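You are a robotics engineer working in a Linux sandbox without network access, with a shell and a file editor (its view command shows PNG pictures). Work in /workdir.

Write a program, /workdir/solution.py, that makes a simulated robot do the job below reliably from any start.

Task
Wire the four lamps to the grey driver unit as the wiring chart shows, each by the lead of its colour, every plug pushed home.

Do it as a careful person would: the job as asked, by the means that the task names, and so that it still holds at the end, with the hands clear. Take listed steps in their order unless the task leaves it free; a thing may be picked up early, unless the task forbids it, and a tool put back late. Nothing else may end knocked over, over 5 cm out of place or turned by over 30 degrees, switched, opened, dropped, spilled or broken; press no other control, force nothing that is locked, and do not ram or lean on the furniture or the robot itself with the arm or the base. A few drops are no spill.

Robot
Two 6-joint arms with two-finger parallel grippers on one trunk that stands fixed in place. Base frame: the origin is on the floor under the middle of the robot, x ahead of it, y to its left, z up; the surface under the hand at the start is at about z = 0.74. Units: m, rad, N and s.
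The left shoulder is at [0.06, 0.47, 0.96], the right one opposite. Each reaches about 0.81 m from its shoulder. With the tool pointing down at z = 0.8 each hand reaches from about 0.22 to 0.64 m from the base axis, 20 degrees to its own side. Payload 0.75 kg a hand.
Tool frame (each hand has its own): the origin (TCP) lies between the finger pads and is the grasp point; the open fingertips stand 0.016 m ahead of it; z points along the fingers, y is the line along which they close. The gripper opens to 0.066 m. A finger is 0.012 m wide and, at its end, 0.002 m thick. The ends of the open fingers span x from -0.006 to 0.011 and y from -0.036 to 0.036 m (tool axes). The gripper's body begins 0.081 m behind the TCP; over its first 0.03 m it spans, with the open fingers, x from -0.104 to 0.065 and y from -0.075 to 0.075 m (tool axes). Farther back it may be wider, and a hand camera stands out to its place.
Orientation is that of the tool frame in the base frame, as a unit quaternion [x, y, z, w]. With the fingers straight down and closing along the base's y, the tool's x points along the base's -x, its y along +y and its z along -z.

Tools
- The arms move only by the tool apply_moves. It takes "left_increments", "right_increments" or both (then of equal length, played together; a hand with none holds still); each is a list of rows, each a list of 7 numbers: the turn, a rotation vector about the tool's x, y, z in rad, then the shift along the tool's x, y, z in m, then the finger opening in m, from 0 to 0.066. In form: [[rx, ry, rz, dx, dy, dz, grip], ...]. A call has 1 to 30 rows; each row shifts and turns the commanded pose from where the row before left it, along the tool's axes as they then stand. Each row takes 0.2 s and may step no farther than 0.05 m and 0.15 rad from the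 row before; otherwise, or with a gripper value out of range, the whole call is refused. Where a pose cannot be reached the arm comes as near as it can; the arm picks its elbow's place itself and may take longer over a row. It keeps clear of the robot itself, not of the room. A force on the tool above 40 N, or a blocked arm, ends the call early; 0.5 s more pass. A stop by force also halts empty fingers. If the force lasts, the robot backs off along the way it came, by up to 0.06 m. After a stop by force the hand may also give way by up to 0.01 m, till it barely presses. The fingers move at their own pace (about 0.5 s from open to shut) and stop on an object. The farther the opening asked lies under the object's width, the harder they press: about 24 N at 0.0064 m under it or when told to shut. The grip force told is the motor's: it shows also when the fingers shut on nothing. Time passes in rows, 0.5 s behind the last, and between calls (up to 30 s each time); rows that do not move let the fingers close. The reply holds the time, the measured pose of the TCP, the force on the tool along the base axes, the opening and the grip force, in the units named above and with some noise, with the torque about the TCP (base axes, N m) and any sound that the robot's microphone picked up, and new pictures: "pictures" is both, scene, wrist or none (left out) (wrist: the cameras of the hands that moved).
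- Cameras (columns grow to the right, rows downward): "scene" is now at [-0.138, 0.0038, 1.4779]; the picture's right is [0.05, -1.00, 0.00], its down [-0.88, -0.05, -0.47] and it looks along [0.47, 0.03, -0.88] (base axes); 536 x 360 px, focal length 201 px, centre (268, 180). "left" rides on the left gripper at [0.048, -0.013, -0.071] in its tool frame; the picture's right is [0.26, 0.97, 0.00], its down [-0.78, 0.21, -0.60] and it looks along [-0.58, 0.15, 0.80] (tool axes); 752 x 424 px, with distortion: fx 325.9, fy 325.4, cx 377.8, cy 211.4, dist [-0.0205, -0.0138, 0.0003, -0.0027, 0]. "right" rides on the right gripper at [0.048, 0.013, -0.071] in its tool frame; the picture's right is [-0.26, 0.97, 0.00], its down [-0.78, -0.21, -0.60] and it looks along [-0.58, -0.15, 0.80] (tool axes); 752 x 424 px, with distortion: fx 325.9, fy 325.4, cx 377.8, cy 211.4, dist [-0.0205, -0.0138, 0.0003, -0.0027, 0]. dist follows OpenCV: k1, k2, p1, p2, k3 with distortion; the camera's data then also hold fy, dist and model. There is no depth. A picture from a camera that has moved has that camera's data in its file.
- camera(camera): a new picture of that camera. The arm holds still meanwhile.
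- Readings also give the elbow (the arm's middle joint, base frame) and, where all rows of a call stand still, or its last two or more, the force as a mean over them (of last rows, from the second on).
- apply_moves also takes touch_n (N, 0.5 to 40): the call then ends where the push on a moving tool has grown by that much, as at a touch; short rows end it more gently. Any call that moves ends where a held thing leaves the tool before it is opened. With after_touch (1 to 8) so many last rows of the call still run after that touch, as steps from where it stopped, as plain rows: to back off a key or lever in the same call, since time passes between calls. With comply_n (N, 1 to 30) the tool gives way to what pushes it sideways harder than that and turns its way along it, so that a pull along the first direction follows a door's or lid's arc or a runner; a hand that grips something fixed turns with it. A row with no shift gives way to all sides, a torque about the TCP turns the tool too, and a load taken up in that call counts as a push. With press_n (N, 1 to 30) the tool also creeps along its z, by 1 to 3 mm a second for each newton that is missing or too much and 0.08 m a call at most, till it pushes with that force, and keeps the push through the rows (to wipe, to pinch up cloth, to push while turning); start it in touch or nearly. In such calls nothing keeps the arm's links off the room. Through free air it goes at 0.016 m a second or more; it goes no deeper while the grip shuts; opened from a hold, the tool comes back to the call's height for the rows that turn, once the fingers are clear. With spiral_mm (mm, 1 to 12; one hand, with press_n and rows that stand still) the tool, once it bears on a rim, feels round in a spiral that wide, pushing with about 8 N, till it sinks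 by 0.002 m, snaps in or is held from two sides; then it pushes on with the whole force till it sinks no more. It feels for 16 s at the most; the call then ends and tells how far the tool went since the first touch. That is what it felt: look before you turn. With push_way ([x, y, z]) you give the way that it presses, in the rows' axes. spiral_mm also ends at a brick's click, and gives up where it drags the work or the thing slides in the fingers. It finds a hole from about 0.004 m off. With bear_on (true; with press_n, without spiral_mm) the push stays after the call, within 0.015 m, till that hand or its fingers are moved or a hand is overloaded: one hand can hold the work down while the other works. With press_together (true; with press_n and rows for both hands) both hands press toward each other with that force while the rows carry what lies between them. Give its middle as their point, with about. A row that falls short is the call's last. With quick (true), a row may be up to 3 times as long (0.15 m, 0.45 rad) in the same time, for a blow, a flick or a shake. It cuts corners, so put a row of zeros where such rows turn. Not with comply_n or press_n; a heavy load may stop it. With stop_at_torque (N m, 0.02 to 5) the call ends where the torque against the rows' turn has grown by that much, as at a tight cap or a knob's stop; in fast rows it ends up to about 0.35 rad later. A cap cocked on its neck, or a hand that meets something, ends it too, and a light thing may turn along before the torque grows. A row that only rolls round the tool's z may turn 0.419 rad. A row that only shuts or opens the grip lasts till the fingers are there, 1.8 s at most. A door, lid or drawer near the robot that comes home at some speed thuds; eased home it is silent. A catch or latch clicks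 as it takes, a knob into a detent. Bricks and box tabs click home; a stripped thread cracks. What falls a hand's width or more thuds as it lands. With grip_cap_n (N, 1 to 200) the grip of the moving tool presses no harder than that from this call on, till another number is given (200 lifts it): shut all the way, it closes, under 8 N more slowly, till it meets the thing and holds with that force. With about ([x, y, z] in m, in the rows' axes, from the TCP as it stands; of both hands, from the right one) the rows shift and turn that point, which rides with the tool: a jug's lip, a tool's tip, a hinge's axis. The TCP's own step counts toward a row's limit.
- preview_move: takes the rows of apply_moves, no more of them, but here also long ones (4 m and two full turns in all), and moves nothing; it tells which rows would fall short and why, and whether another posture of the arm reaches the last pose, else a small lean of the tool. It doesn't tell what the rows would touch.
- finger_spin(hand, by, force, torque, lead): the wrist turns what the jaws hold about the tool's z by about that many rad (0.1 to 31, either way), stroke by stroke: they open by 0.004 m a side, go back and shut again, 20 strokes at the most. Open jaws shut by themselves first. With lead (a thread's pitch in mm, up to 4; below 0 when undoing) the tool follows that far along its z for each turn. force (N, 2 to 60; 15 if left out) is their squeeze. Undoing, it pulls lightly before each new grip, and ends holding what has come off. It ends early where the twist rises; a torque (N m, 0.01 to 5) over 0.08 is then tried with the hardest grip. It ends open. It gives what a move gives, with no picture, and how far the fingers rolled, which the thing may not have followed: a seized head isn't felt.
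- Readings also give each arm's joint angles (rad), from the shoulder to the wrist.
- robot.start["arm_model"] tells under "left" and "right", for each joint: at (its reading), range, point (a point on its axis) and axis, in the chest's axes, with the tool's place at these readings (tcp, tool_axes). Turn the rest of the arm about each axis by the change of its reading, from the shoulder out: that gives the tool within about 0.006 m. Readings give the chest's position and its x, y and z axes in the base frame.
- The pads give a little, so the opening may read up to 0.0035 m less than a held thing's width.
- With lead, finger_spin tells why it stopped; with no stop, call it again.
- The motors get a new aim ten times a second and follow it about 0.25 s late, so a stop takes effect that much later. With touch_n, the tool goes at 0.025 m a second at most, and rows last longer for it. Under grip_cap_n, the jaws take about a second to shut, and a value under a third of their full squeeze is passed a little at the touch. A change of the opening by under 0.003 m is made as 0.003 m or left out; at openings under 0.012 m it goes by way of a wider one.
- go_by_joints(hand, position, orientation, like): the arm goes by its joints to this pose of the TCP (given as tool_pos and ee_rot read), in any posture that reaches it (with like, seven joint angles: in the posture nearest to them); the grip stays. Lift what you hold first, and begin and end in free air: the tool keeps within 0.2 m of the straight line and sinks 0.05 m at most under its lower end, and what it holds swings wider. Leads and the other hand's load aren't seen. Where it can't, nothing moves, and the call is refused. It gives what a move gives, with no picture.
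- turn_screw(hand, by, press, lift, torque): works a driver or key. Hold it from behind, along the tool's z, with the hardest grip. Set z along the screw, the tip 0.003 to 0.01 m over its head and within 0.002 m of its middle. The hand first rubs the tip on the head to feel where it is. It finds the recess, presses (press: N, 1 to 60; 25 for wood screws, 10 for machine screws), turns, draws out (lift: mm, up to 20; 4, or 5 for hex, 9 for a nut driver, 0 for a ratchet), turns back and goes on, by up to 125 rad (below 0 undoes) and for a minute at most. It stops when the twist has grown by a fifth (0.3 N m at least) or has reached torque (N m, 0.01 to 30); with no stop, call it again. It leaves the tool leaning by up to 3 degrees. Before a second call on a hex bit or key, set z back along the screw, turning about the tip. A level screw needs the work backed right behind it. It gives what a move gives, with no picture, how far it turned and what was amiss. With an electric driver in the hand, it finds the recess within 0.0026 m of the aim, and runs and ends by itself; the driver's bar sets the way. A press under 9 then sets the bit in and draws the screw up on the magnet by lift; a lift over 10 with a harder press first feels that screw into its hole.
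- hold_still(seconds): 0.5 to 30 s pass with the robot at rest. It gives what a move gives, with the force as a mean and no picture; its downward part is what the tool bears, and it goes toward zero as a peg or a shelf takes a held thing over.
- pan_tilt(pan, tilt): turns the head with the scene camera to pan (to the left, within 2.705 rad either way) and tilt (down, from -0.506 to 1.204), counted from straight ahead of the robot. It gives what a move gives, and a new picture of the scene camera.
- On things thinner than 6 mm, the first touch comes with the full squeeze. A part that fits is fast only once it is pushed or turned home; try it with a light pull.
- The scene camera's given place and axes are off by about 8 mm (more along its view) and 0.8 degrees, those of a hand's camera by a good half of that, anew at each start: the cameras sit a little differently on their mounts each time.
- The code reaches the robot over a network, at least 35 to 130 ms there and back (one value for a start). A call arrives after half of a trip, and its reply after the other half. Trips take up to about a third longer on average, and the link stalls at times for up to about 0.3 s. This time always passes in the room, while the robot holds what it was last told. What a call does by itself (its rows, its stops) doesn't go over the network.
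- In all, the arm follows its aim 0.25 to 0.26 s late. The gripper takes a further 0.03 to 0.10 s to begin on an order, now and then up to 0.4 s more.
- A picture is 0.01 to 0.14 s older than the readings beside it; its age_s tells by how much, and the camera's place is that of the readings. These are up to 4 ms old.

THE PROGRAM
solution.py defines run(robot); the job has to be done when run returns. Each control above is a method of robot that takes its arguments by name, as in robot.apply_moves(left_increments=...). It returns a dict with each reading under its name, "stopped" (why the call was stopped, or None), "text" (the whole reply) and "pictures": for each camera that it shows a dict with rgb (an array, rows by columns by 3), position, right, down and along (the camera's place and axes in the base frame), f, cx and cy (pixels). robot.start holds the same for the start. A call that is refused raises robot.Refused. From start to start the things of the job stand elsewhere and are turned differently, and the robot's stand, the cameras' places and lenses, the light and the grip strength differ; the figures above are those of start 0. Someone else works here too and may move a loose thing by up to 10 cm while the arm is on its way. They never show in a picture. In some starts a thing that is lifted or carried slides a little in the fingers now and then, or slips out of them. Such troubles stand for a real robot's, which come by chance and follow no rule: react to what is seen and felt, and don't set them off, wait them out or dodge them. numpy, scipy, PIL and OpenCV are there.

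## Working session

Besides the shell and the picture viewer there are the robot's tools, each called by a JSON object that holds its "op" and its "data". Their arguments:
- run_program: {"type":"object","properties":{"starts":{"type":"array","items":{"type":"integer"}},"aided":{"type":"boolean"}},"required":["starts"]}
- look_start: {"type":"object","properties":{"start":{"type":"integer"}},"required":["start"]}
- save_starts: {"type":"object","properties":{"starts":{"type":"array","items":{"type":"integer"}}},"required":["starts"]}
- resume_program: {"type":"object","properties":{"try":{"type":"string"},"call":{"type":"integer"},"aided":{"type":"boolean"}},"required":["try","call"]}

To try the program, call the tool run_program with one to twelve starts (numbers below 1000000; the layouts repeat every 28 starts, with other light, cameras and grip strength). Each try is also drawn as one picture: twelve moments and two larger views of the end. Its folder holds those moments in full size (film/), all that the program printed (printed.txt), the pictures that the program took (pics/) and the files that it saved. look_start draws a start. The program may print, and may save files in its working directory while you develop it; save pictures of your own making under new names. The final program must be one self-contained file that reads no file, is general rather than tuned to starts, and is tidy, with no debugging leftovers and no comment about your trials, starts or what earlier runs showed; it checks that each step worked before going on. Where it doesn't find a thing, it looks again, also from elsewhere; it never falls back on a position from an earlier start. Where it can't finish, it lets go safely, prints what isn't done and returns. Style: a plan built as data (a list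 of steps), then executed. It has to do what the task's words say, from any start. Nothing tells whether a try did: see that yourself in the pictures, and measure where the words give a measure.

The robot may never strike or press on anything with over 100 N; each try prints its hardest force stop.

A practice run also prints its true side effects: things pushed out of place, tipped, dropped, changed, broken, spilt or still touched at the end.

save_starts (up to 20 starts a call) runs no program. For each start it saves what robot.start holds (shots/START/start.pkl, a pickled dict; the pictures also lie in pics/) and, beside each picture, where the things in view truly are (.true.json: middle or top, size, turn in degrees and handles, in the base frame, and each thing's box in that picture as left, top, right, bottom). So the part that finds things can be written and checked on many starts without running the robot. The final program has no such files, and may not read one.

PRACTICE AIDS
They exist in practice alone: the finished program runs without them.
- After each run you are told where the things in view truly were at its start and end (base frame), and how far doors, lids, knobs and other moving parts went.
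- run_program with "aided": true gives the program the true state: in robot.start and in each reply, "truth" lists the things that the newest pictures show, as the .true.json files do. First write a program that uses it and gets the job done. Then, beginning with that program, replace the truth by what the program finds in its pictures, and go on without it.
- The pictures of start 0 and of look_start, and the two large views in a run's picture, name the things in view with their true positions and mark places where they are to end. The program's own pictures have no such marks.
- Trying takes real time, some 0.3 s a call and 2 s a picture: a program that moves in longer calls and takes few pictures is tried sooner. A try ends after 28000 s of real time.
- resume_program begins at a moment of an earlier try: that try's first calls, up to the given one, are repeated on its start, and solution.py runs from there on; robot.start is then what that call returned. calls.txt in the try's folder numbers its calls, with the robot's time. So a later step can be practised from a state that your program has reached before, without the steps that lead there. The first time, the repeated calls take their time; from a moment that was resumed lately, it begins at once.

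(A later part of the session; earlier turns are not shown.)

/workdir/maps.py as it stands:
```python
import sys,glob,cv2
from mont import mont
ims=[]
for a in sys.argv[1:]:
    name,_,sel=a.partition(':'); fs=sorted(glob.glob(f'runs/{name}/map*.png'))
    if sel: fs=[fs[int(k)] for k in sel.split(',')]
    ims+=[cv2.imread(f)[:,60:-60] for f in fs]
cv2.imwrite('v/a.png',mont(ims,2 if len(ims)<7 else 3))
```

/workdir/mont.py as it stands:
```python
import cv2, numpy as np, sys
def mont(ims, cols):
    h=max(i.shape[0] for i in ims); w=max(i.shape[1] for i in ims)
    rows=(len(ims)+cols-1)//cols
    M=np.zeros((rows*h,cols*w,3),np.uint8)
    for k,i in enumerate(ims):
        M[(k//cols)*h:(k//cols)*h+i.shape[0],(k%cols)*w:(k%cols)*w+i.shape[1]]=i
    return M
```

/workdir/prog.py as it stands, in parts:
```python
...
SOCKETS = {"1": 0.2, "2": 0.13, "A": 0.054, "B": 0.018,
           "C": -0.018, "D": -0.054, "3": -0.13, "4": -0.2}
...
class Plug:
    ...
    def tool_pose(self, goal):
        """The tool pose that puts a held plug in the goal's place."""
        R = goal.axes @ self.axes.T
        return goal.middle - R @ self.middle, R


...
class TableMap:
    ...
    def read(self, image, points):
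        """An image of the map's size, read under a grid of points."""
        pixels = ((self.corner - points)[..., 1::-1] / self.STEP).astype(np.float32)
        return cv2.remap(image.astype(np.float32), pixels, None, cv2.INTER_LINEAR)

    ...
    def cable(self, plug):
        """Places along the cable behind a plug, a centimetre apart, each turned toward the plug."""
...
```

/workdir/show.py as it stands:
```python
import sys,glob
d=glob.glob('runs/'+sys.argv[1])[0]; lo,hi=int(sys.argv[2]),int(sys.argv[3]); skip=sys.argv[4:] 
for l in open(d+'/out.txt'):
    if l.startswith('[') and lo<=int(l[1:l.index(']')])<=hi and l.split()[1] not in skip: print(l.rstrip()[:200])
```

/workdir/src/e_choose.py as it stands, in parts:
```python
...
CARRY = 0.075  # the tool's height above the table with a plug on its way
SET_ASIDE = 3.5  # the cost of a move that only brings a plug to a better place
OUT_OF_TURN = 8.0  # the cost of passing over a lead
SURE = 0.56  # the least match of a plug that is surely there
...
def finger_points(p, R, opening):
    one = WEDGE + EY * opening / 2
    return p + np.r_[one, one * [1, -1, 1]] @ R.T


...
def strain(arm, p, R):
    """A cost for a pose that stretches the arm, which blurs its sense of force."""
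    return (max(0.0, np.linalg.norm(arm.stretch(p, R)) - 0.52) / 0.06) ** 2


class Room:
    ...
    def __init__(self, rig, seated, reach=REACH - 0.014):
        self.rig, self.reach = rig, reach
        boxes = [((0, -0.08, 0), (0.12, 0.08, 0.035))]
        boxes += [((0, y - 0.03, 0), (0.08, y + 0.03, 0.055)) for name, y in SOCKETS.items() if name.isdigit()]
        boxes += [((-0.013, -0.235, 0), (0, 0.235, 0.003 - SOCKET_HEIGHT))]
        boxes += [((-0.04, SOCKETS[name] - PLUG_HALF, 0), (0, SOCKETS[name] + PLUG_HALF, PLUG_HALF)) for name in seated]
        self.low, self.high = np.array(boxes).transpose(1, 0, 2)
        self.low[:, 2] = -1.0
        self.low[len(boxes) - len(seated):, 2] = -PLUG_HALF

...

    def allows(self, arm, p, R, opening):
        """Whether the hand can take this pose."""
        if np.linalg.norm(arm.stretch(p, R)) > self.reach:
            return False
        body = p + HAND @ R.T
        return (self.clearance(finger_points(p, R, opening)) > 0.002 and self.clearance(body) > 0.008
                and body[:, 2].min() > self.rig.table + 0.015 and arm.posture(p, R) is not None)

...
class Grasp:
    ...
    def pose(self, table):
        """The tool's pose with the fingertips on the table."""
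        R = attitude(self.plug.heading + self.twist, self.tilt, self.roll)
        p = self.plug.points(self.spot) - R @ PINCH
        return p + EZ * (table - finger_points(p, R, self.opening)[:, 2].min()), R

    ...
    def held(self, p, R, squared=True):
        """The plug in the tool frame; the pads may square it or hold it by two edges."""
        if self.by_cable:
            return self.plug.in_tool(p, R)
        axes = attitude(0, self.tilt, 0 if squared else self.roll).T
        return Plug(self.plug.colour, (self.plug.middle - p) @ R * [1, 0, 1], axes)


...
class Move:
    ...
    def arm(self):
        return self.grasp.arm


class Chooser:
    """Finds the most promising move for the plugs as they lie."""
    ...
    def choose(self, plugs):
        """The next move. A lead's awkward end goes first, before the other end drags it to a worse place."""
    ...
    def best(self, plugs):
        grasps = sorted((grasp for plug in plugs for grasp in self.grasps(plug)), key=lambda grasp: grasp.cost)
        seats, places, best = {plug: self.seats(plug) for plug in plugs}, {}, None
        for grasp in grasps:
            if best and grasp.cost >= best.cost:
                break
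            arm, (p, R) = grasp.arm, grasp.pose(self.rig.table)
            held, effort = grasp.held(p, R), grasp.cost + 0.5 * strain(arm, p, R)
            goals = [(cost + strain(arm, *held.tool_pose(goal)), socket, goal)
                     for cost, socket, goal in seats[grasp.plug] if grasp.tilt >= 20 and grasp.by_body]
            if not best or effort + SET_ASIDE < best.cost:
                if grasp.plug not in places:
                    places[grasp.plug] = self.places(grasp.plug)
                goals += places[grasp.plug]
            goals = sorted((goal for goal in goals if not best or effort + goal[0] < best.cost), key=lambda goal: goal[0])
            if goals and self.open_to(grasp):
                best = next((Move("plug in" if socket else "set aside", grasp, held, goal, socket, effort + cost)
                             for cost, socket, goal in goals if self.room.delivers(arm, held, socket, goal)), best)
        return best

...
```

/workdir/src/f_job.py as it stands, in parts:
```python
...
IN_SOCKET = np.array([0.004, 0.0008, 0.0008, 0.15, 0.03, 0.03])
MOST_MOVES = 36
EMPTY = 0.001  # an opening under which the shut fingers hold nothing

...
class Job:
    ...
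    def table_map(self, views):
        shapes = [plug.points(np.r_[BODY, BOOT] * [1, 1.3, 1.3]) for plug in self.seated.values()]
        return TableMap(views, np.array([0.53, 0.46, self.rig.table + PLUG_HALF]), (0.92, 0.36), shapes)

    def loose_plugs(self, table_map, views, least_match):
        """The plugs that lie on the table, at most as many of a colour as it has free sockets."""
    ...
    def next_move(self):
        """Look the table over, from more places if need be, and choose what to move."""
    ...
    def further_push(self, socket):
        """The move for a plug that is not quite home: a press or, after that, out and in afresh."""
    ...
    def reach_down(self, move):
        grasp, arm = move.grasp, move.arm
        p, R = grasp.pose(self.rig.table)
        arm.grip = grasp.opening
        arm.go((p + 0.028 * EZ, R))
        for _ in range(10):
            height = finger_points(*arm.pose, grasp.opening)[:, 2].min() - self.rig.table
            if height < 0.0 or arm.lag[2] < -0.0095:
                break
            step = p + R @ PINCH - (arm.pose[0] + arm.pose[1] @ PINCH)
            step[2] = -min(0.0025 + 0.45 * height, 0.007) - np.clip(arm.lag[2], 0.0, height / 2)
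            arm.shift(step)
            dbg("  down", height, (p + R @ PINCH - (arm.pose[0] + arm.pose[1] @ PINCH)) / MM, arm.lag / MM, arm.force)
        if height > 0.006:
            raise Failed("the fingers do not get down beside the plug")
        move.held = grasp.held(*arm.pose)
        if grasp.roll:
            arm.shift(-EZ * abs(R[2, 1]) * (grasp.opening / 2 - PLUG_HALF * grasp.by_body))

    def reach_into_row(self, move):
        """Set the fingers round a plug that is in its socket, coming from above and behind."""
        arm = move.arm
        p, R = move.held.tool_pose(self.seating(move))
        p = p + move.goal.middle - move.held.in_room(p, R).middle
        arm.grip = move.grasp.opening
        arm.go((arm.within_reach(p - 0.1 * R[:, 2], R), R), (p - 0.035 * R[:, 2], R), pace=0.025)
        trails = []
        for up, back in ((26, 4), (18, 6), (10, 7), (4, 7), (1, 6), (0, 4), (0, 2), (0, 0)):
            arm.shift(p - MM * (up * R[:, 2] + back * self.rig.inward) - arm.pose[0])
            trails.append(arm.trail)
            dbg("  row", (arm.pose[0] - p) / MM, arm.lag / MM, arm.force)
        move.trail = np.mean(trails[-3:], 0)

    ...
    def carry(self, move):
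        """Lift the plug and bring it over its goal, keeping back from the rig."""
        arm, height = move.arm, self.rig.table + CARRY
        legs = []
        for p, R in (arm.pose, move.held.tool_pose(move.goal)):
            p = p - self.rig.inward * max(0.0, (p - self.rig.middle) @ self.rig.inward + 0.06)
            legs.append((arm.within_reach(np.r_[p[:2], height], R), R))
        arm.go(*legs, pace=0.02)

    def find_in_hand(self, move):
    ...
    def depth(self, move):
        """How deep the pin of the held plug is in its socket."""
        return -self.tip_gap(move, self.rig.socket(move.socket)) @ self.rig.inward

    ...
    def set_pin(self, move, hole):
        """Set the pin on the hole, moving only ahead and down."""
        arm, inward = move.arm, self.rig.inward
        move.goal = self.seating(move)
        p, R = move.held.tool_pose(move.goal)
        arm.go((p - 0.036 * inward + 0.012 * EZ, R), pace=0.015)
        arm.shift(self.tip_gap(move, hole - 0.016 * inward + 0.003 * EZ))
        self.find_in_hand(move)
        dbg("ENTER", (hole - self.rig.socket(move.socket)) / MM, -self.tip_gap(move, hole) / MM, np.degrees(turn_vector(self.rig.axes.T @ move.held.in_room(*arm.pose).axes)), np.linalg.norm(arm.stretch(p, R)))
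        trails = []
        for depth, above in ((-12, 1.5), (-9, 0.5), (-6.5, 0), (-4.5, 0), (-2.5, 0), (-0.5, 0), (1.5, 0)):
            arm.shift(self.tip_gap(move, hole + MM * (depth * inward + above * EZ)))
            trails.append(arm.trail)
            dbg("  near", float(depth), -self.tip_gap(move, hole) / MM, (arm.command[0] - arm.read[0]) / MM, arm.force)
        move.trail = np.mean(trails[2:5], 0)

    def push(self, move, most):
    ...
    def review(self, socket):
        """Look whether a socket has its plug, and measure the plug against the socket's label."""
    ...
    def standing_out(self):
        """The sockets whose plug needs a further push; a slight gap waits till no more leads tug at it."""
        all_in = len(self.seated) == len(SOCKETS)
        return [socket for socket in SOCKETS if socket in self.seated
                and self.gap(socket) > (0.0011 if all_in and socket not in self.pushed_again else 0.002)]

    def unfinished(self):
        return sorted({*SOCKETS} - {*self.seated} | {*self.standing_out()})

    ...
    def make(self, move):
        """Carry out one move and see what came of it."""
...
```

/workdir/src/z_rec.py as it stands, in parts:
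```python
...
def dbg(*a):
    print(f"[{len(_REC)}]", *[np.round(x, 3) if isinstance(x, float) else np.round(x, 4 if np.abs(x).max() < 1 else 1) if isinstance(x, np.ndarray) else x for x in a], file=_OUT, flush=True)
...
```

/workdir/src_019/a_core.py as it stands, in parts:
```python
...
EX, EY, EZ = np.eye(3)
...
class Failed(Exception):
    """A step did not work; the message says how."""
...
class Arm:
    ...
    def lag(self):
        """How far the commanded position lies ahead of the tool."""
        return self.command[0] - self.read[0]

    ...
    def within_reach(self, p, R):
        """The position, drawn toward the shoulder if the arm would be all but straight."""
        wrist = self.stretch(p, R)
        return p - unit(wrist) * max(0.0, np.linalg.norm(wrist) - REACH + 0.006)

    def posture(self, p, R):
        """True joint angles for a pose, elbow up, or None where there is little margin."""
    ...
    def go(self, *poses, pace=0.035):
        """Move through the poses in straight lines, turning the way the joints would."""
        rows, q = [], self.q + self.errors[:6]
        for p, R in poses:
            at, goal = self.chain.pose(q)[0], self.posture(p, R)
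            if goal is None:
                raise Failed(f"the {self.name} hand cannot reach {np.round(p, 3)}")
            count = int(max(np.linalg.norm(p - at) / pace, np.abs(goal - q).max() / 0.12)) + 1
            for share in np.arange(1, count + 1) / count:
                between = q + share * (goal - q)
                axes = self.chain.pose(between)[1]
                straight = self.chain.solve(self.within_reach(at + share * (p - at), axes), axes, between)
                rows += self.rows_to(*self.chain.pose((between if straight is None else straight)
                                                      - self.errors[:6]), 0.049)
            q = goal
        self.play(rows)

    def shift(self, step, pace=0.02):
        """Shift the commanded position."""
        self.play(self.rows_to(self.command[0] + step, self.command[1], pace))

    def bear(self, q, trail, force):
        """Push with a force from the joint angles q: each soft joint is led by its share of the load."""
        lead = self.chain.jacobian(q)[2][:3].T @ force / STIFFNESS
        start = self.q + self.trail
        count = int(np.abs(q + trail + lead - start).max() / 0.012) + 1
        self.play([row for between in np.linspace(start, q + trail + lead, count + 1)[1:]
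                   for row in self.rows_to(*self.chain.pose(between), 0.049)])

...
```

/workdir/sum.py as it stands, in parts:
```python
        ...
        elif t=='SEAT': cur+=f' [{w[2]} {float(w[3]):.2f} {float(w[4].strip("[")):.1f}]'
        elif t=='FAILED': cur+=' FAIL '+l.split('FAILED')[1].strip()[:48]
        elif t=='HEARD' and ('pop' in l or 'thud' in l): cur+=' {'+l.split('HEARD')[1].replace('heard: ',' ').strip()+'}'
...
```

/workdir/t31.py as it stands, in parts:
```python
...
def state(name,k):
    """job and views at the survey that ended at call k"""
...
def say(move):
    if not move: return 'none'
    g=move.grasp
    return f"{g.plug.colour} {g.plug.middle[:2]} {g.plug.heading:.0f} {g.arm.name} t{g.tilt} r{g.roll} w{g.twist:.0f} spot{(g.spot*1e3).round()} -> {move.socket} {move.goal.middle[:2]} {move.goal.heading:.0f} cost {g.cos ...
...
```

View /workdir/v/b.png

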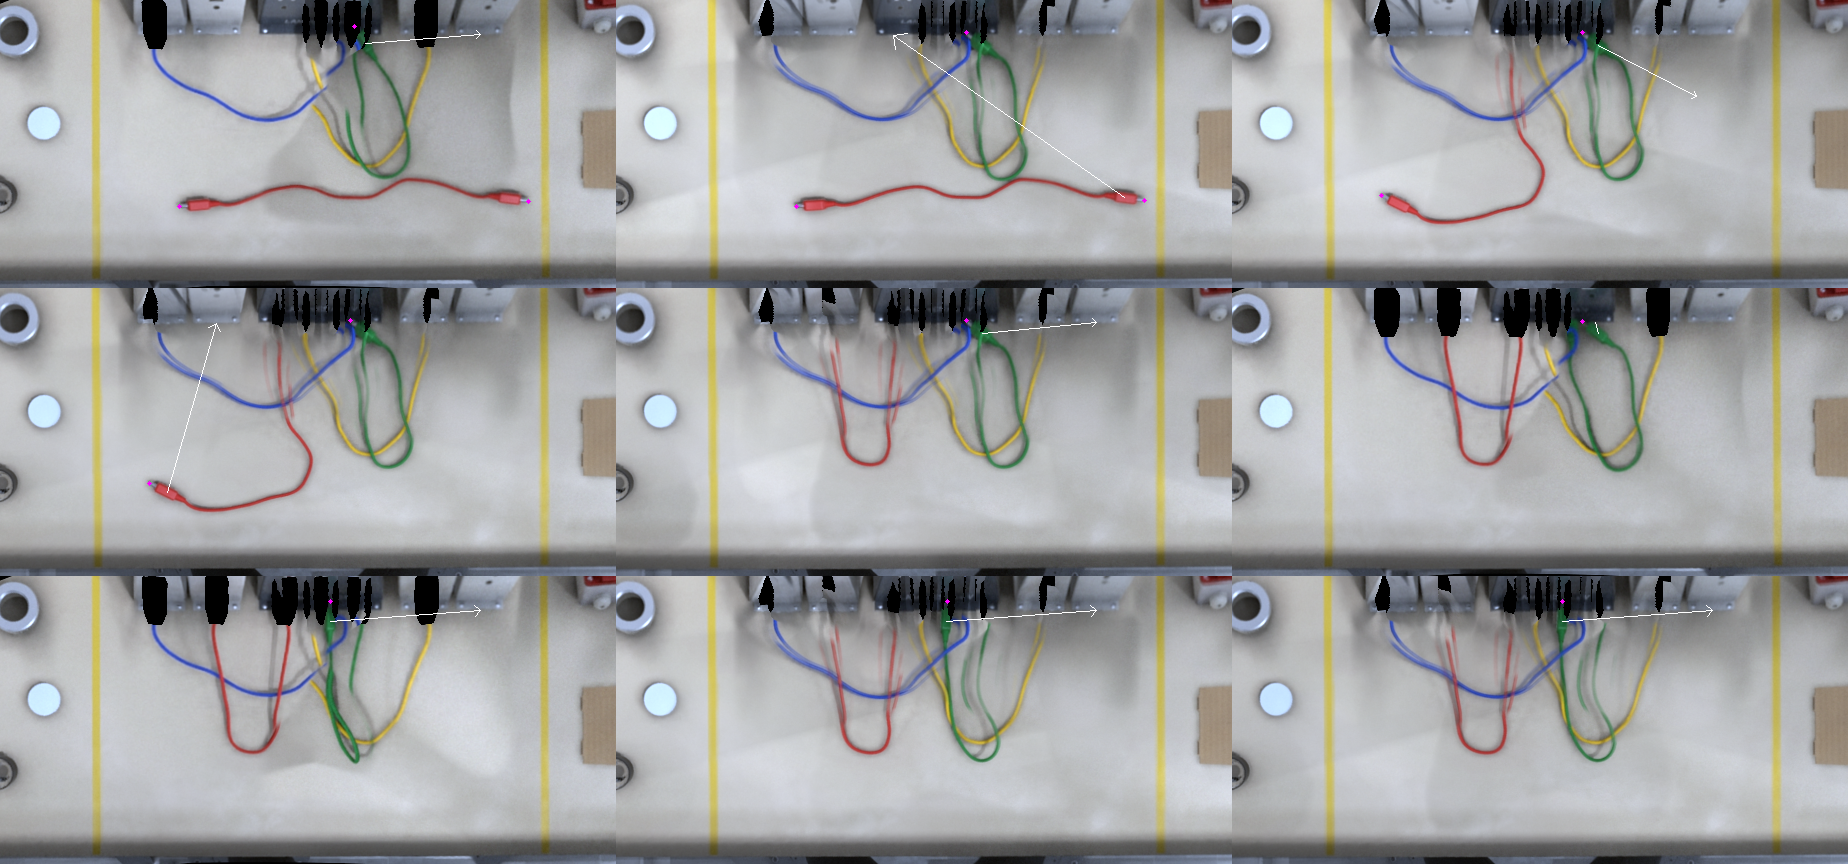

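```bash
cd /workdir && python show.py 021_start48 147 160 FITS | cut -c1-170; python show.py 021_start49 186 200 FITS | cut -c1-170; python maps.py 021_start48:2,4 021_start49:3,4,5,6; cp v/a.png v/b.png; grep -h -B3 "do not get down" runs/019*/out.txt | cut -c1-120 | head -60
```

```text
[147] MOVE yellow [ 0.4342 -0.2229  0.7464] -84 right tilt 30 roll 12 twist 0 along 0.0 open 0.021 -> 3 [ 0.4907 -0.1376  0.7813] [0. 0. 1.] plug_in cost 4.209 4.209
[150] HOVER 0.878 [ 0.8911  0.1203 -0.4854] 0.075
[152]   down 0.027 [ -1.2  -3.8 -22.6] [ -1.2 -10.8  -2.3] [3.2 5.1 1.7]
[153]   down 0.023 [ -0.4  -1.3 -18.1] [ -1.6 -12.   -4.8] [2.3 4.9 3.1]
[154]   down 0.018 [ -1.1  -0.8 -14.3] [ -2.7 -12.8  -8. ] [1.7 3.7 6.7]
[155]   down 0.014 [ -2.2  -0.6 -12.5] [ -4.8 -13.3 -13.1] [-0.7  4.4 15.5]
[155] FAILED the fingers do not get down beside the plug
[156] HEARD
[186] MOVE yellow [0.4051 0.1288 0.747 ] 57 left tilt 30 roll 0 twist 0 along 0.0 open 0.021 -> B [0.4879 0.0017 0.7822] [-12.  -0.   0.] plug_in cost 4.949 5.342
[188] HOVER 0.751 [ 0.2  1.3 -0.2] 1.274
[190]   down 0.026 [  0.2   3.1 -21.1] [ 3.3  7.8 -2.3] [ 0.2 -2.4  3.3]
[191]   down 0.021 [ -1.5  -0.8 -15.9] [ 1.8  7.1 -4.1] [ 0.8 -2.1  3. ]
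[192]   down 0.016 [ -2.6  -1.2 -10.5] [-0.7  6.  -5.7] [-0.9  0.9  5.5]
[193]   down 0.01 [-3.7 -1.1 -7.4] [-4.4  5.  -9.6] [-4.4  5.9 10.1]
[193] FAILED the fingers do not get down beside the plug
[194] HEARD
[277] FITS blue 0 []
[277] MOVE yellow [ 0.4872 -0.2147  0.7485] -83 right tilt 20 roll 24 twist 0 along 0.0 open 0.021 -> 3 [ 0.4875 -0.0925
[280] HOVER 0.992 [ 0.9 -2.1 -0.2] -0.724
[281] FAILED the fingers do not get down beside the plug
--
[359]   down 0.022 [ -0.7   2.7 -16.5] [ 1.   7.4 -1.6] [ 5.8 -9.7  0.5]
[360]   down 0.017 [ -1.1   1.6 -12.3] [-0.1  9.  -4.4] [ 6.2 -8.9  1.5]
[361]   down 0.012 [ -1.4   1.8 -11.1] [ -1.4  10.8 -10.2] [ 3.  -5.2  5.7]
[361] FAILED the fingers do not get down beside the plug
```

View /workdir/v/b.png

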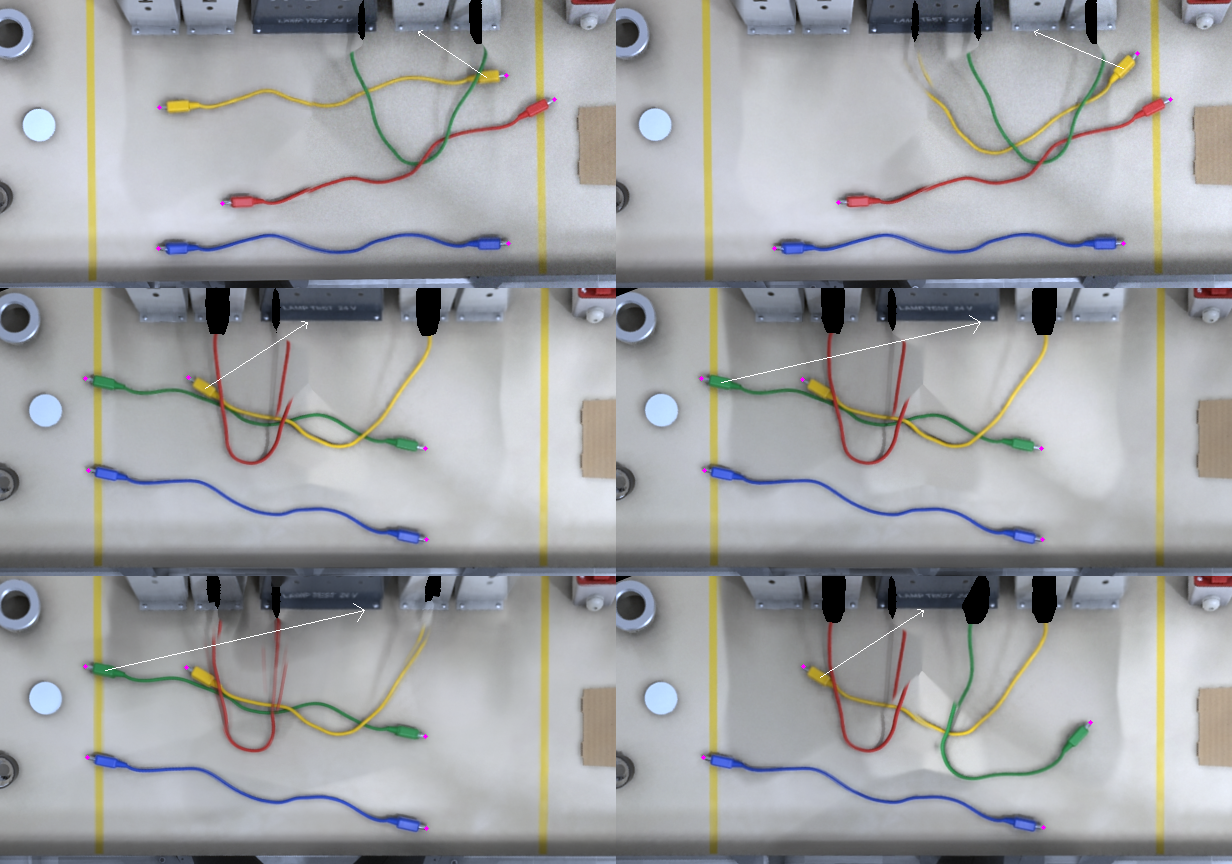

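```bash
cd /workdir && cp -r src src_021 && python - <<'EOF'
import re
def sub(path, old, new):
    s = open(path).read()
    assert s.count(old) == 1, (path, old, s.count(old))
    open(path, 'w').write(s.replace(old, new))

sub('src/a_core.py', '''        rows, q = [], self.q + self.errors[:6]
        for p, R in poses:
            at, goal = self.chain.pose(q)[0], self.posture(p, R)
            if goal is None:
                raise Failed(f"the {self.name} hand cannot reach {np.round(p, 3)}")
            count''', '''        goals = [self.posture(p, R) for p, R in poses]
        if any(goal is None for goal in goals):
            raise Failed(f"the {self.name} hand cannot reach its goal")
        rows, q = [], self.q + self.errors[:6]
        for (p, _), goal in zip(poses, goals):
            at = self.chain.pose(q)[0]
            count''')

sub('src/e_choose.py', '''    def allows(self, arm, p, R, opening):''', '''    def crowded(self, points):
        """Whether any of the points lies under a seated plug or the stiff first stretch of its cable."""
        ahead, left, up = ((points - self.rig.middle) @ self.rig.axes).T
        return any(((ahead > -0.07) & (np.abs(left - SOCKETS[name]) < 0.007) & (up < 0.003)).any()
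                   for name in self.seated)

    def allows(self, arm, p, R, opening):''')
sub('src/e_choose.py', '''        self.rig, self.reach = rig, reach
''', '''        self.rig, self.seated, self.reach = rig, seated, reach
''')
sub('src/e_choose.py', '''            held, effort = grasp.held(p, R), grasp.cost + 0.5 * strain(arm, p, R)
''', '''            held, effort = grasp.held(p, R), grasp.cost + 0.5 * strain(arm, p, R)
            effort += CROWDED * self.room.crowded(np.r_[finger_points(p, R, grasp.opening), finger_points(p, R, 0.0)])
''')
sub('src/e_choose.py', '''OUT_OF_TURN = 8.0''', '''CROWDED = 6.0  # the cost of reaching past a seated plug
OUT_OF_TURN = 8.0''')

sub('src/f_job.py', '''        for _ in range(10):
            height = finger_points(*arm.pose, grasp.opening)[:, 2].min() - self.rig.table
            if height < 0.0 or arm.lag[2] < -0.0095:
                break
''', '''        height = np.inf
        for _ in range(10):
            before, height = height, finger_points(*arm.pose, grasp.opening)[:, 2].min() - self.rig.table
            if height < 0.0 or (arm.lag[2] < -0.0095 and min(height, before - height) < 0.004):
                break
''')
sub('src/f_job.py', '''        arm, height = move.arm, self.rig.table + CARRY
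        legs = []
        for p, R in (arm.pose, move.held.tool_pose(move.goal)):
            p = p - self.rig.inward * max(0.0, (p - self.rig.middle) @ self.rig.inward + 0.06)
            legs.append((arm.within_reach(np.r_[p[:2], height], R), R))
        arm.go(*legs, pace=0.02)
''', '''        grasp, arm, rig = move.grasp, move.arm, self.rig
        back = 0.06 + grasp.by_cable * np.linalg.norm(grasp.spot)
        legs = []
        for p, R in (arm.pose, grasp.held(*grasp.pose(rig.table)).tool_pose(move.goal)):
            p = p - rig.inward * max(0.0, (p - rig.middle) @ rig.inward + back)
            legs.append((arm.within_reach(np.r_[p[:2], rig.table + CARRY], R), R))
        arm.go(*legs, pace=0.02)
''')
EOF
grep -n "def wire" -A12 src/f_job.py; cat t31.py
```

```text
422:    def wire(self):
423-        for _ in range(MOST_MOVES):
424-            if not self.unfinished():
425-                for socket in SOCKETS:
426-                    self.review(socket)
427-                if not self.unfinished():
428-                    return
429-            out = self.standing_out()
430-            self.make(self.further_push(out[0]) if out else self.next_move())
431-        raise Failed("too many moves came to nothing")
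432-
433-
434-def run(robot):
from dev import *
import time
from multiprocessing import Pool
prog.dbg=lambda *a:None
W={'A':'red','2':'red','B':'yellow','3':'yellow','C':'blue','1':'blue','D':'green','4':'green'}
def state(name,k):
    """job and views at the survey that ended at call k"""
    A,rig,view,kept=session(name); d,start,rec=load(name)
    job=Job(types.SimpleNamespace(start=start)); job.arms=list(A.values()); job.rig=rig; job.wiring=W
    seats=dict(tagged(name,' SEAT ')); last=max([kk for kk,t,x in kept if kk<k and t in('cal','seat','held','hover')])
    for kk,t,x in kept:
        if t=='seat' and kk<k:
            s=seats[kk].split()[2]; job.seated.pop(s,None)
            if x.match>0.45: job.seated[s]=x
    return job,[view(i+1) for i in range(last,k) if rec[i][2]['pictures']]
def say(move):
    if not move: return 'none'
    g=move.grasp
    return f"{g.plug.colour} {g.plug.middle[:2]} {g.plug.heading:.0f} {g.arm.name} t{g.tilt} r{g.roll} w{g.twist:.0f} spot{(g.spot*1e3).round()} -> {move.socket} {move.goal.middle[:2]} {move.goal.heading:.0f} cost {g.cost:.1f} {move.cost:.1f}"
def one(a):
    name,k=a
    job,views=state(name,k); t=time.time(); m=job.table_map(views); plugs=job.loose_plugs(m,views,SURE)
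    ch=Chooser(job.arms,job.rig,W,job.seated,m,[]); move=ch.choose(plugs); t=time.time()-t
    other=[p for p in plugs if move and p.colour==move.grasp.plug.colour and p is not move.grasp.plug]
    return f"{name[-2:]} {k} {''.join(c[0] for c in ch.order)} {say(move)} {t:.1f}s"+(''.join(f"\n        other: {say(ch.best([p]))}" for p in other))
if __name__=='__main__':
    jobs=[(d[5:],tagged(d[5:],' FITS ')[0][0]) for d in sorted(glob.glob('runs/01[89]*')) if tagged(d[5:],' FITS ')]+[('019_start38',tagged('019_start38',' FITS ')[-1][0])]
    for l in Pool(2).map(one,jobs): print(l)
```

```bash
cd /workdir && python - <<'EOF'
import glob,re
import numpy as np
rows=[]
for f in sorted(glob.glob('runs/01[89]*/out.txt')+glob.glob('runs/02*/out.txt')):
    L=open(f).read().split('\n')
    for i,l in enumerate(L):
        if ' near 1.5 ' in l:
            v=np.array(re.search(r'near 1.5 \[(.*?)\]',l)[1].split(),float)
            snap=False
            for m in L[i+1:]:
                if ' push ' not in m: break
                snap|='snap' in m
            rows.append((f[5:16],l.split()[0],v,snap))
V=np.array([r[2] for r in rows]); S=np.array([r[3] for r in rows])
print(len(rows),S.sum(),np.percentile(V[S],[0,1,50,99,100],axis=0))
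for r in rows:
    if not r[3] or r[2][0]<-1: print(r)
EOF
```

```text
376 139 [[-0.7498   -1.3      -1.1     ]
 [-0.730808 -1.024    -0.915984]
 [ 0.5907   -0.143     0.0733  ]
 [ 2.11      1.448     1.162   ]
 [ 2.7       2.        1.6     ]]
('018_start28', '[130]', array([ 0.9623,  0.0482, -0.2415]), False)
('018_start28', '[155]', array([0.9252, 0.6254, 0.3907]), False)
('018_start28', '[180]', array([ 0.9114, -0.8512,  0.229 ]), False)
('018_start28', '[285]', array([1.2, 0.1, 0. ]), False)
('018_start28', '[358]', array([0.8696, 0.0739, 0.2523]), False)
('018_start28', '[453]', array([ 0.888 , -0.1891, -0.7676]), False)
('018_start28', '[539]', array([-0.252 ,  0.1526,  0.1485]), False)
('018_start28', '[557]', array([ 0.2027, -0.3552, -0.6854]), False)
('018_start28', '[575]', array([ 0. ,  0.2, -1.1]), False)
('018_start28', '[593]', array([-0.2231,  0.4031, -0.8653]), False)
('018_start28', '[641]', array([ 1.1, -1. ,  0.2]), False)
('018_start28', '[753]', array([ 1.4, -0.1,  0.5]), False)
('018_start28', '[773]', array([ 1.8,  0. , -0.9]), False)
('018_start28', '[795]', array([1.3, 0.1, 0.1]), False)
('018_start29', '[86]', array([0.3408, 0.2644, 0.4615]), False)
('018_start29', '[104]', array([0.1586, 0.4321, 0.2582]), False)
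('018_start29', '[122]', array([ 0.2,  0.1, -1.3]), False)
('018_start29', '[227]', array([ 0.6553,  0.169 , -0.3814]), False)
('018_start29', '[252]', array([ 0.8029,  0.39  , -0.2586]), False)
('018_start29', '[277]', array([1.3, 0.3, 0.3]), False)
('018_start29', '[302]', array([ 0.8783, -0.3316, -0.641 ]), False)
('018_start29', '[351]', array([-0.4578,  0.6294, -0.128 ]), False)
('018_start29', '[415]', array([-0.9302,  0.5284,  0.4225]), False)
('018_start29', '[433]', array([-0.809 ,  0.3799,  0.4819]), False)
('018_start29', '[451]', array([-0.6,  0.3, -1.1]), False)
('018_start29', '[469]', array([-0.4362,  0.9036, -0.088 ]), False)
('018_start29', '[563]', array([-0.4245,  0.5392,  0.7034]), False)
('018_start29', '[581]', array([-0.6724,  0.3373,  0.6711]), False)
('018_start29', '[599]', array([ 0.019 ,  0.5036, -0.6712]), False)
('018_start29', '[623]', array([-0.4303,  0.7084, -0.5001]), False)
('018_start29', '[717]', array([ 1.5, -0.6,  0. ]), False)
('018_start29', '[742]', array([ 1.7, -0.5,  0.5]), False)
('018_start29', '[767]', array([ 1.5, -0.3,  0.4]), False)
('018_start30', '[214]', array([ 0.2093, -0.2741,  0.3817]), False)
('018_start30', '[232]', array([ 0.8379, -0.2603,  0.46  ]), False)
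('018_start30', '[305]', array([ 1. , -0.1,  0.5]), False)
('018_start30', '[330]', array([ 0.8881,  0.4177, -0.8516]), False)
('018_start30', '[355]', array([ 1.,  0., -1.]), False)
('018_start30', '[516]', array([ 0.8477, -0.1178, -0.3177]), False)
('018_start30', '[541]', array([ 0.7922, -0.3444, -0.5616]), False)
('018_start30', '[566]', array([2.1, 0.1, 0.7]), False)
('018_start30', '[591]', array([ 2.1, -0.4,  0.9]), False)
('018_start31', '[85]', array([ 1. , -0.2, -0.1]), False)
('018_start31', '[142]', array([ 0.623 , -0.6731,  0.6434]), False)
('018_start31', '[209]', array([ 0.3846, -0.6645,  0.2597]), False)
('018_start31', '[227]', array([ 0.0989, -0.5636,  0.0393]), False)
('018_start31', '[245]', array([ 0. , -0.3, -1.4]), False)
('018_start31', '[263]', array([ 0.7842, -0.7208, -0.365 ]), False)
('018_start31', '[314]', array([-0.4807,  0.1224,  0.0118]), False)
('018_start31', '[406]', array([ 0.6147, -0.4037, -0.0703]), False)
('018_start31', '[429]', array([ 0.592 , -0.6754,  0.0075]), False)
('018_start31', '[498]', array([ 0.7831,  0.0965, -0.7973]), False)
('018_start31', '[523]', array([ 0.695 , -0.0248, -0.1271]), False)
('018_start31', '[548]', array([ 1.9, -0.8, -0.2]), False)
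('018_start31', '[621]', array([1.9, 0.1, 0.1]), False)
('018_start31', '[646]', array([ 0.9511, -0.3854, -0.0313]), False)
('018_start31', '[671]', array([ 2.2,  1.2, -0.2]), False)
('018_start31', '[740]', array([ 0.1786, -0.296 ,  0.1885]), False)
('018_start31', '[758]', array([ 0.4658, -0.2207,  0.3367]), False)
('018_start31', '[776]', array([ 0.8, -0.1, -1.6]), False)
('018_start31', '[801]', array([ 0.4,  0.3, -1.3]), False)
('018_start32', '[85]', array([ 0.2147, -0.3943,  0.5037]), False)
('018_start32', '[110]', array([1. , 0.2, 0.6]), False)
('018_start32', '[167]', array([ 0.66  , -0.3465,  0.1483]), False)
('018_start32', '[314]', array([ 0.534 , -0.1973,  0.099 ]), False)
('018_start32', '[339]', array([ 0.7104, -0.1767,  0.1474]), False)
('018_start32', '[364]', array([ 0.9641, -0.3321, -0.7311]), False)
('018_start32', '[420]', array([ 0.9, -0.7, -1.2]), False)
('018_start32', '[445]', array([ 0.6881,  0.0507, -0.4298]), False)
('018_start32', '[470]', array([1.1, 0.7, 0.7]), False)
('018_start32', '[576]', array([ 1.1, -0.2,  0.5]), False)
('018_start32', '[601]', array([-0.3093, -0.5829,  0.1498]), False)
('018_start32', '[619]', array([ 0.3747, -0.1763, -0.0912]), False)
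('018_start32', '[644]', array([ 0.19  , -0.7337, -0.4842]), False)
('018_start32', '[693]', array([ 1.5, -0.6, -0.3]), False)
('018_start32', '[717]', array([ 1.1, -0.4,  0.1]), False)
('018_start32', '[742]', array([ 2.4, -0.6,  0.3]), False)
('018_start33', '[85]', array([ 0.6408, -0.6529, -0.0321]), False)
('018_start33', '[157]', array([ 1.2, -0.3, -0.4]), False)
('018_start33', '[182]', array([1.6, 0.2, 0.5]), False)
('018_start33', '[207]', array([2.1, 0. , 0.6]), False)
('018_start33', '[270]', array([ 1.1,  0.2, -0.2]), False)
('018_start33', '[295]', array([ 0.7615,  0.0308, -0.0548]), False)
('018_start33', '[320]', array([ 0.4,  0.2, -1.5]), False)
('018_start33', '[382]', array([ 0.4861,  0.3127, -0.8133]), False)
('018_start33', '[468]', array([ 0.782 , -0.1965, -0.0292]), False)
('018_start33', '[540]', array([-0.1323, -0.3432,  0.2032]), False)
('018_start33', '[558]', array([-0.451 , -0.7334,  0.1483]), False)
('018_start33', '[691]', array([ 0.6689,  0.1546, -0.4273]), False)
('018_start33', '[709]', array([ 1.7, -0.2, -0. ]), False)
('018_start33', '[727]', array([ 0.6877,  0.3542, -0.1606]), False)
('018_start33', '[751]', array([ 2.2, -0.7, -0.4]), False)
('018_start34', '[85]', array([-0.0435, -0.4081,  0.3867]), False)
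('018_start34', '[103]', array([ 0.1014, -0.2058,  0.4347]), False)
('018_start34', '[169]', array([-0.7623, -0.3039,  0.1404]), False)
('018_start34', '[233]', array([ 0.9915, -0.3999,  0.4902]), False)
('018_start34', '[301]', array([0.8535, 0.0565, 0.1606]), False)
('018_start34', '[357]', array([ 0.4867,  0.0679, -0.3882]), False)
('018_start34', '[382]', array([ 1.3, -0.1,  0.2]), False)
('018_start34', '[400]', array([ 1.1,  1.4, -0.1]), False)
('018_start34', '[466]', array([-0.0853,  0.1512,  0.6166]), False)
('018_start34', '[528]', array([1.5, 0.5, 0.7]), False)
('018_start34', '[551]', array([2.1, 0.8, 0.4]), False)
('018_start34', '[576]', array([2.1, 0.8, 0.2]), False)
('018_start34', '[688]', array([0.7386, 0.2207, 0.0584]), False)
('018_start35', '[79]', array([ 0.8593,  0.9772, -0.6901]), False)
('018_start35', '[152]', array([ 0.3141, -0.2568,  0.3851]), False)
('018_start35', '[170]', array([ 0.0341, -0.2357,  0.1138]), False)
('018_start35', '[195]', array([ 0.1735, -0.2697, -0.9811]), False)
('018_start35', '[256]', array([ 0.7633, -0.0463,  0.2623]), False)
('018_start35', '[319]', array([ 0.3608, -0.0339,  0.0974]), False)
('018_start35', '[341]', array([ 0.5,  0.7, -1.2]), False)
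('018_start35', '[363]', array([ 0.3629,  0.858 , -0.2845]), False)
('018_start35', '[408]', array([0.2186, 0.0431, 0.5372]), False)
('018_start35', '[641]', array([-0.1803,  0.0859, -0.252 ]), False)
('018_start35', '[666]', array([ 0.5939, -0.1113,  0.2157]), False)
('018_start35', '[715]', array([ 0.1487, -0.1764, -0.5029]), False)
('018_start35', '[733]', array([ 0.4121, -0.4411,  0.1613]), False)
('018_start35', '[751]', array([ 0.8875, -0.1312, -0.9776]), False)
('019_start36', '[85]', array([ 1.1, -0.4,  0.1]), False)
('019_start36', '[126]', array([ 1.6, -0.2, -0.3]), False)
('019_start36', '[166]', array([ 1.2,  0.2, -0. ]), False)
('019_start36', '[207]', array([ 0.0412, -0.2531,  0.5445]), False)
('019_start36', '[247]', array([ 0.9491, -0.1649, -0.1072]), False)
('019_start36', '[313]', array([1.2, 1.2, 0. ]), False)
('019_start36', '[355]', array([ 1.4, -0.4,  0.4]), False)
('019_start36', '[398]', array([ 1.2, -0.1,  0.8]), False)
('019_start36', '[450]', array([-0.4212, -0.411 ,  0.4357]), False)
('019_start36', '[471]', array([-0.8428, -0.664 , -0.1157]), False)
('019_start36', '[490]', array([-0.9, -0.8, -1.7]), False)
('019_start36', '[509]', array([-0.6116, -0.4739, -0.0839]), False)
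('019_start37', '[78]', array([ 0.9254, -0.3832,  0.5172]), False)
('019_start37', '[119]', array([-0.1243,  0.0604, -0.0517]), False)
('019_start37', '[162]', array([ 0.8667, -0.0397, -0.0529]), False)
('019_start37', '[203]', array([ 0.5558,  0.0784, -0.4008]), False)
('019_start37', '[280]', array([ 1.1,  0.1, -0. ]), False)
('019_start37', '[321]', array([-0.2094, -0.2016, -0.2556]), False)
('019_start37', '[373]', array([-0.7,  1.7, -1. ]), False)
('019_start37', '[394]', array([-0.5,  2. , -0.4]), False)
('019_start37', '[417]', array([ 0.2,  1.9, -0.5]), False)
('019_start37', '[436]', array([-0.1,  1.2, -1.1]), False)
('019_start37', '[486]', array([ 0.4058,  0.0358, -0.2457]), False)
('019_start37', '[575]', array([0.7147, 0.2416, 0.5208]), False)
('019_start37', '[615]', array([ 0.1586, -0.0205,  0.1755]), False)
('019_start38', '[85]', array([ 0.7801, -0.1628,  0.1001]), False)
('019_start38', '[124]', array([ 1.8, -0.9,  1.9]), False)
('019_start38', '[165]', array([ 0.475 ,  0.2121, -0.4084]), False)
('019_start38', '[207]', array([ 0.0669,  0.0346, -0.3487]), False)
('019_start38', '[245]', array([ 0.7006, -0.4502,  0.1971]), False)
('019_start38', '[287]', array([ 0.6809, -0.358 ,  0.6816]), False)
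('019_start38', '[331]', array([ 0.2214, -0.2441,  0.2309]), False)
('019_start39', '[84]', array([ 0.9136, -0.0473,  0.1323]), False)
('019_start39', '[126]', array([ 0.2034, -0.371 , -0.013 ]), False)
('019_start39', '[166]', array([ 0.0631, -0.3239,  0.3207]), False)
('019_start39', '[206]', array([-0.3268,  0.4546, -0.0642]), False)
('019_start39', '[248]', array([ 0.6513, -0.4421,  0.1773]), False)
('019_start39', '[289]', array([ 0.5267,  0.1616, -0.02  ]), False)
('019_start39', '[332]', array([0.3056, 0.096 , 0.0522]), False)
('019_start39', '[373]', array([ 1.1, -0.2, -0.2]), False)
('019_start40', '[84]', array([0.66  , 0.0161, 0.1262]), False)
('019_start40', '[124]', array([ 0.3443, -0.4506,  0.1066]), False)
('019_start40', '[163]', array([ 0.9374, -0.4545,  0.5195]), False)
('019_start40', '[205]', array([ 0.2592, -0.0391,  0.0767]), False)
('019_start40', '[248]', array([ 0.4494, -0.5007, -0.3991]), False)
('019_start40', '[287]', array([1.4, 1. , 0. ]), False)
('019_start40', '[328]', array([-2.8, -2.5,  1.5]), False)
('019_start40', '[344]', array([-1.9, -3.3,  0.9]), False)
('019_start40', '[362]', array([-2.2, -3.2, -0.5]), False)
('019_start40', '[381]', array([-1.2, -3.4, -0.6]), False)
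('019_start40', '[432]', array([ 1.2,  0.4, -1.5]), False)
('019_start40', '[452]', array([ 0.724 , -0.4205,  0.6041]), False)
('019_start40', '[510]', array([ 1. ,  0. , -1.4]), False)
('019_start40', '[530]', array([ 1.1, -0.1, -0.4]), False)
('019_start40', '[582]', array([ 0.0511, -0.3091, -0.1449]), False)
('019_start40', '[626]', array([-0.0042, -0.1916,  0.0891]), False)
('019_start40', '[673]', array([ 0.0821, -0.4705, -0.2532]), False)
('019_start41', '[84]', array([1.4, 0. , 0. ]), False)
('019_start41', '[126]', array([ 1. , -0.3,  0.2]), False)
('019_start41', '[167]', array([ 0.5345, -0.089 ,  0.3701]), False)
('019_start41', '[208]', array([0.5914, 0.0046, 0.1313]), False)
('019_start41', '[249]', array([ 0.4038,  0.02  , -0.1505]), False)
('019_start41', '[289]', array([ 0.3992, -0.061 ,  0.0658]), False)
('019_start41', '[331]', array([ 0.6849,  0.866 , -0.6879]), False)
('019_start41', '[372]', array([-0.2811,  0.1514,  0.2624]), False)
('019_start42', '[84]', array([ 1.8, -0.4, -0.2]), False)
('019_start42', '[125]', array([0.3997, 0.2158, 0.4429]), False)
('019_start42', '[167]', array([ 0.6,  0.4, -1. ]), False)
('019_start42', '[208]', array([ 1.1, -0.6,  0.2]), False)
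('019_start42', '[269]', array([-0.2072,  0.0477, -0.4094]), False)
('019_start42', '[311]', array([ 0.5578,  0.0038, -0.1387]), False)
('019_start42', '[355]', array([ 0.5724,  0.3526, -0.4503]), False)
('019_start42', '[422]', array([ 1.2, -0.1,  0. ]), False)
('019_start42', '[475]', array([-0.2, -1.2,  0.2]), False)
('019_start42', '[588]', array([0.6531, 0.2008, 0.2331]), False)
('019_start42', '[608]', array([ 0.8724, -0.6905, -0.4709]), False)
('019_start42', '[660]', array([-0.495 ,  0.1671,  0.2681]), False)
('019_start43', '[85]', array([0.4892, 0.236 , 0.4882]), False)
('019_start43', '[125]', array([ 1.3, -0.9, -0.6]), False)
('019_start43', '[168]', array([ 0.0292, -0.077 ,  0.6717]), False)
('019_start43', '[208]', array([0.8511, 0.1813, 0.0672]), False)
('019_start43', '[250]', array([ 0.8299, -0.12  , -0.0817]), False)
('019_start43', '[292]', array([-0.0098,  0.2868, -0.0141]), False)
('019_start43', '[334]', array([ 1. , -0.1, -0.2]), False)
('019_start43', '[393]', array([ 0.1034, -0.3863, -0.3462]), False)
('019_start43', '[411]', array([ 0.9902, -0.2909, -0.1282]), False)
('019_start43', '[463]', array([ 0.3727, -0.1885,  0.6322]), False)
('019_start44', '[85]', array([ 0.4968, -0.1215,  0.2686]), False)
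('019_start44', '[125]', array([ 0.593 , -0.3552,  0.2863]), False)
('019_start44', '[167]', array([ 1. , -0.5,  0.7]), False)
('019_start44', '[210]', array([ 1.5,  0. , -0.1]), False)
('019_start44', '[253]', array([ 0.5674, -0.067 ,  0.4403]), False)
('019_start44', '[293]', array([0.2434, 0.3914, 0.1215]), False)
('019_start44', '[335]', array([ 0.1817,  0.2078, -0.312 ]), False)
('019_start44', '[376]', array([ 1.3,  0.8, -0.1]), False)
('019_start45', '[83]', array([ 0.9308, -0.1557,  0.1764]), False)
('019_start45', '[123]', array([ 0.3097, -0.2617,  0.3669]), False)
('019_start45', '[163]', array([0.3269, 0.4141, 0.4614]), False)
('019_start45', '[205]', array([-0.1823,  0.4832,  0.7917]), False)
('019_start45', '[246]', array([ 0.8737, -0.372 , -0.22  ]), False)
('019_start45', '[286]', array([0.8, 1.4, 0.4]), False)
('019_start45', '[329]', array([-0.3522,  0.7636,  0.1983]), False)
('019_start45', '[393]', array([ 0.7197, -0.4838,  0.0691]), False)
('019_start46', '[86]', array([0.5204, 0.386 , 0.1468]), False)
('019_start46', '[127]', array([ 1. ,  0.3, -0.3]), False)
('019_start46', '[169]', array([0.7157, 0.4584, 0.3099]), False)
('019_start46', '[210]', array([ 0.8847, -0.1568, -0.2825]), False)
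('019_start46', '[251]', array([ 0.6108, -0.5757, -0.2707]), False)
('019_start46', '[293]', array([-0.4078,  0.6149,  0.4987]), False)
('019_start46', '[336]', array([0.7426, 0.3471, 0.1345]), False)
('019_start46', '[401]', array([ 0.938 , -0.3212, -0.1222]), False)
('021_start50', '[81]', array([-0.1238,  0.036 , -0.9862]), False)
('021_start54', '[298]', array([-6.1,  7.4, -3. ]), False)
('021_start54', '[315]', array([-5.7,  6.2, -2.3]), False)
('021_start54', '[334]', array([-4.6,  4.8, -2.2]), False)
('021_start54', '[353]', array([-4.7,  4.3, -1.8]), False)
('021_start55', '[204]', array([ 1.2,  1.7, -0.3]), False)
('021_start56', '[247]', array([-0.5, -2.6, -0.2]), False)
```

```bash
cd /workdir && cat > ed.py <<'EOF'
def sub(path, old, new):
    s = open(path).read()
    assert s.count(old) == 1, (path, old, s.count(old))
    open(path, 'w').write(s.replace(old, new))
EOF
python - <<'EOF'
from ed import sub
sub('src/f_job.py', '''        move.trail = np.mean(trails[2:5], 0)
''', '''        if self.depth(move) < -0.0035:
            raise Failed("something holds the plug back")
        move.trail = np.mean(trails[2:5], 0)
''')
sub('src/f_job.py', '''        arm = move.arm
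        p, R = arm.pose
        arm.shift(arm.within_reach(p + EZ * max(0.0, self.rig.table + 0.13 - p[2]), R) - p)
''', '''        move.arm.rise_to(self.rig.table + CLEAR)
''')
sub('src/a_core.py', '''    def bear(self, q, trail, force):''', '''    def rise_to(self, height):
        p, R = self.pose
        self.shift(self.within_reach(p + EZ * max(0.0, height - p[2]), R) - p)

    def bear(self, q, trail, force):''')
sub('src/e_choose.py', '''SET_ASIDE = 3.5''', '''CLEAR = 0.13  # its height when it is out of the way
SET_ASIDE = 3.5''')
sub('src/f_job.py', '''        for _ in range(MOST_MOVES):
            if not self.unfinished():
                for socket in SOCKETS:
                    self.review(socket)
                if not self.unfinished():
                    return
            out = self.standing_out()
            self.make(self.further_push(out[0]) if out else self.next_move())
        raise Failed("too many moves came to nothing")
''', '''        """Move plug after plug, till a look at every socket finds them all home."""
        mishaps, in_doubt = 0, False
        for _ in range(MOST_MOVES):
            try:
                if in_doubt or not self.unfinished():
                    for socket in SOCKETS:
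                        self.review(socket)
                    if not self.unfinished():
                        return
                out, in_doubt = self.standing_out(), False
                self.make(self.further_push(out[0]) if out else self.next_move())
            except Failed as trouble:
                dbg("MISHAP", trouble)
                mishaps, in_doubt = mishaps + 1, True
                if mishaps > MOST_MISHAPS:
                    raise
                for arm in self.arms:
                    with contextlib.suppress(Failed):
                        arm.rise_to(self.rig.table + CLEAR)
        raise Failed("too many moves came to nothing")
''')
sub('src/f_job.py', '''MOST_MOVES = 36
''', '''MOST_MOVES, MOST_MISHAPS = 36, 2
''')
sub('sum.py', '''        elif t=='FAILED':''', '''        elif t=='MISHAP': cur+=' MISHAP '+l.split('MISHAP')[1].strip()[:60]
        elif t=='FAILED':''')
EOF
cat > t32.py <<'EOF'
from t31 import *
def one2(a):
    name,k=a
    job,views=state(name,k); views=views[-4:] if len(views)<12 else views[-12:]; m=job.table_map(views); plugs=job.loose_plugs(m,views,SURE)
    ch=Chooser(job.arms,job.rig,W,job.seated,m,[]); move=ch.choose(plugs)
    return f"{name[-2:]} {k} {len(views)} {''.join(job.seated)} {say(move)}"
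if __name__=='__main__':
    for l in Pool(2).map(one2,[('021_start54',k) for k in (215,275,411,451,491,556,613,705,738,780,848)]+[('021_start48',147),('021_start49',186)]): print(l)
EOF
python t32.py
```

```text
54 215 4 B31 blue [ 0.31  -0.134] -89 right t30 r0 w0 spot[0. 0. 0.] -> C [ 0.487 -0.033] 0 cost 5.3 5.4
54 275 4 B31C green [0.307 0.247] 86 left t30 r0 w0 spot[0. 0. 0.] -> D [ 0.487 -0.069] 0 cost 0.5 2.3
54 411 4 31B blue [ 0.407 -0.112] -102 right t20 r0 w0 spot[0. 0. 0.] -> C [ 0.487 -0.033] 0 cost 0.5 1.1
54 451 4 31BC green [0.307 0.243] 89 left t30 r0 w0 spot[0. 0. 0.] -> D [ 0.487 -0.069] 0 cost 0.5 2.3
54 491 4 31BCD green [ 0.476 -0.071] 32 right t30 r0 w0 spot[-45.  -0.   0.] -> None [ 0.41  -0.195] 60 cost 2.3 6.4
54 556 12 31BCD green [ 0.474 -0.072] 52 right t30 r0 w-40 spot[-61.  14.  -0.] -> None [ 0.41  -0.195] 30 cost 3.1 7.2
54 613 12 31BCDA green [ 0.474 -0.072] 51 right t30 r0 w-24 spot[-44.   3.  -0.] -> None [ 0.41  -0.195] 30 cost 3.0 7.1
54 705 12 31BCDA2 green [ 0.474 -0.072] 51 right t30 r0 w-40 spot[-61.  13.  -1.] -> None [ 0.41  -0.195] 30 cost 3.0 7.1
54 738 4 3CBA21 green [ 0.473 -0.073] 52 right t30 r-12 w-15 spot[0. 0. 0.] -> D [ 0.487 -0.069] 0 cost 1.2 1.2
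54 780 4 3CBA21D green [ 0.473 -0.027] -2 right t30 r12 w0 spot[-9. -0. -0.] -> 4 [ 0.488 -0.215] 0 cost 2.3 8.3
54 848 12 3CBA21D green [ 0.473 -0.027] -2 right t30 r0 w8 spot[-65.  -4.  -1.] -> None [ 0.41  -0.165] 0 cost 2.3 6.3
48 147 4 D4 yellow [0.398 0.161] 94 left t30 r0 w0 spot[0. 0. 0.] -> B [0.489 0.01 ] 1 cost 0.3 0.7
49 186 4 A23 yellow [0.405 0.129] 57 left t30 r0 w0 spot[0. 0. 0.] -> B [0.488 0.002] 0 cost 4.9 5.3
```

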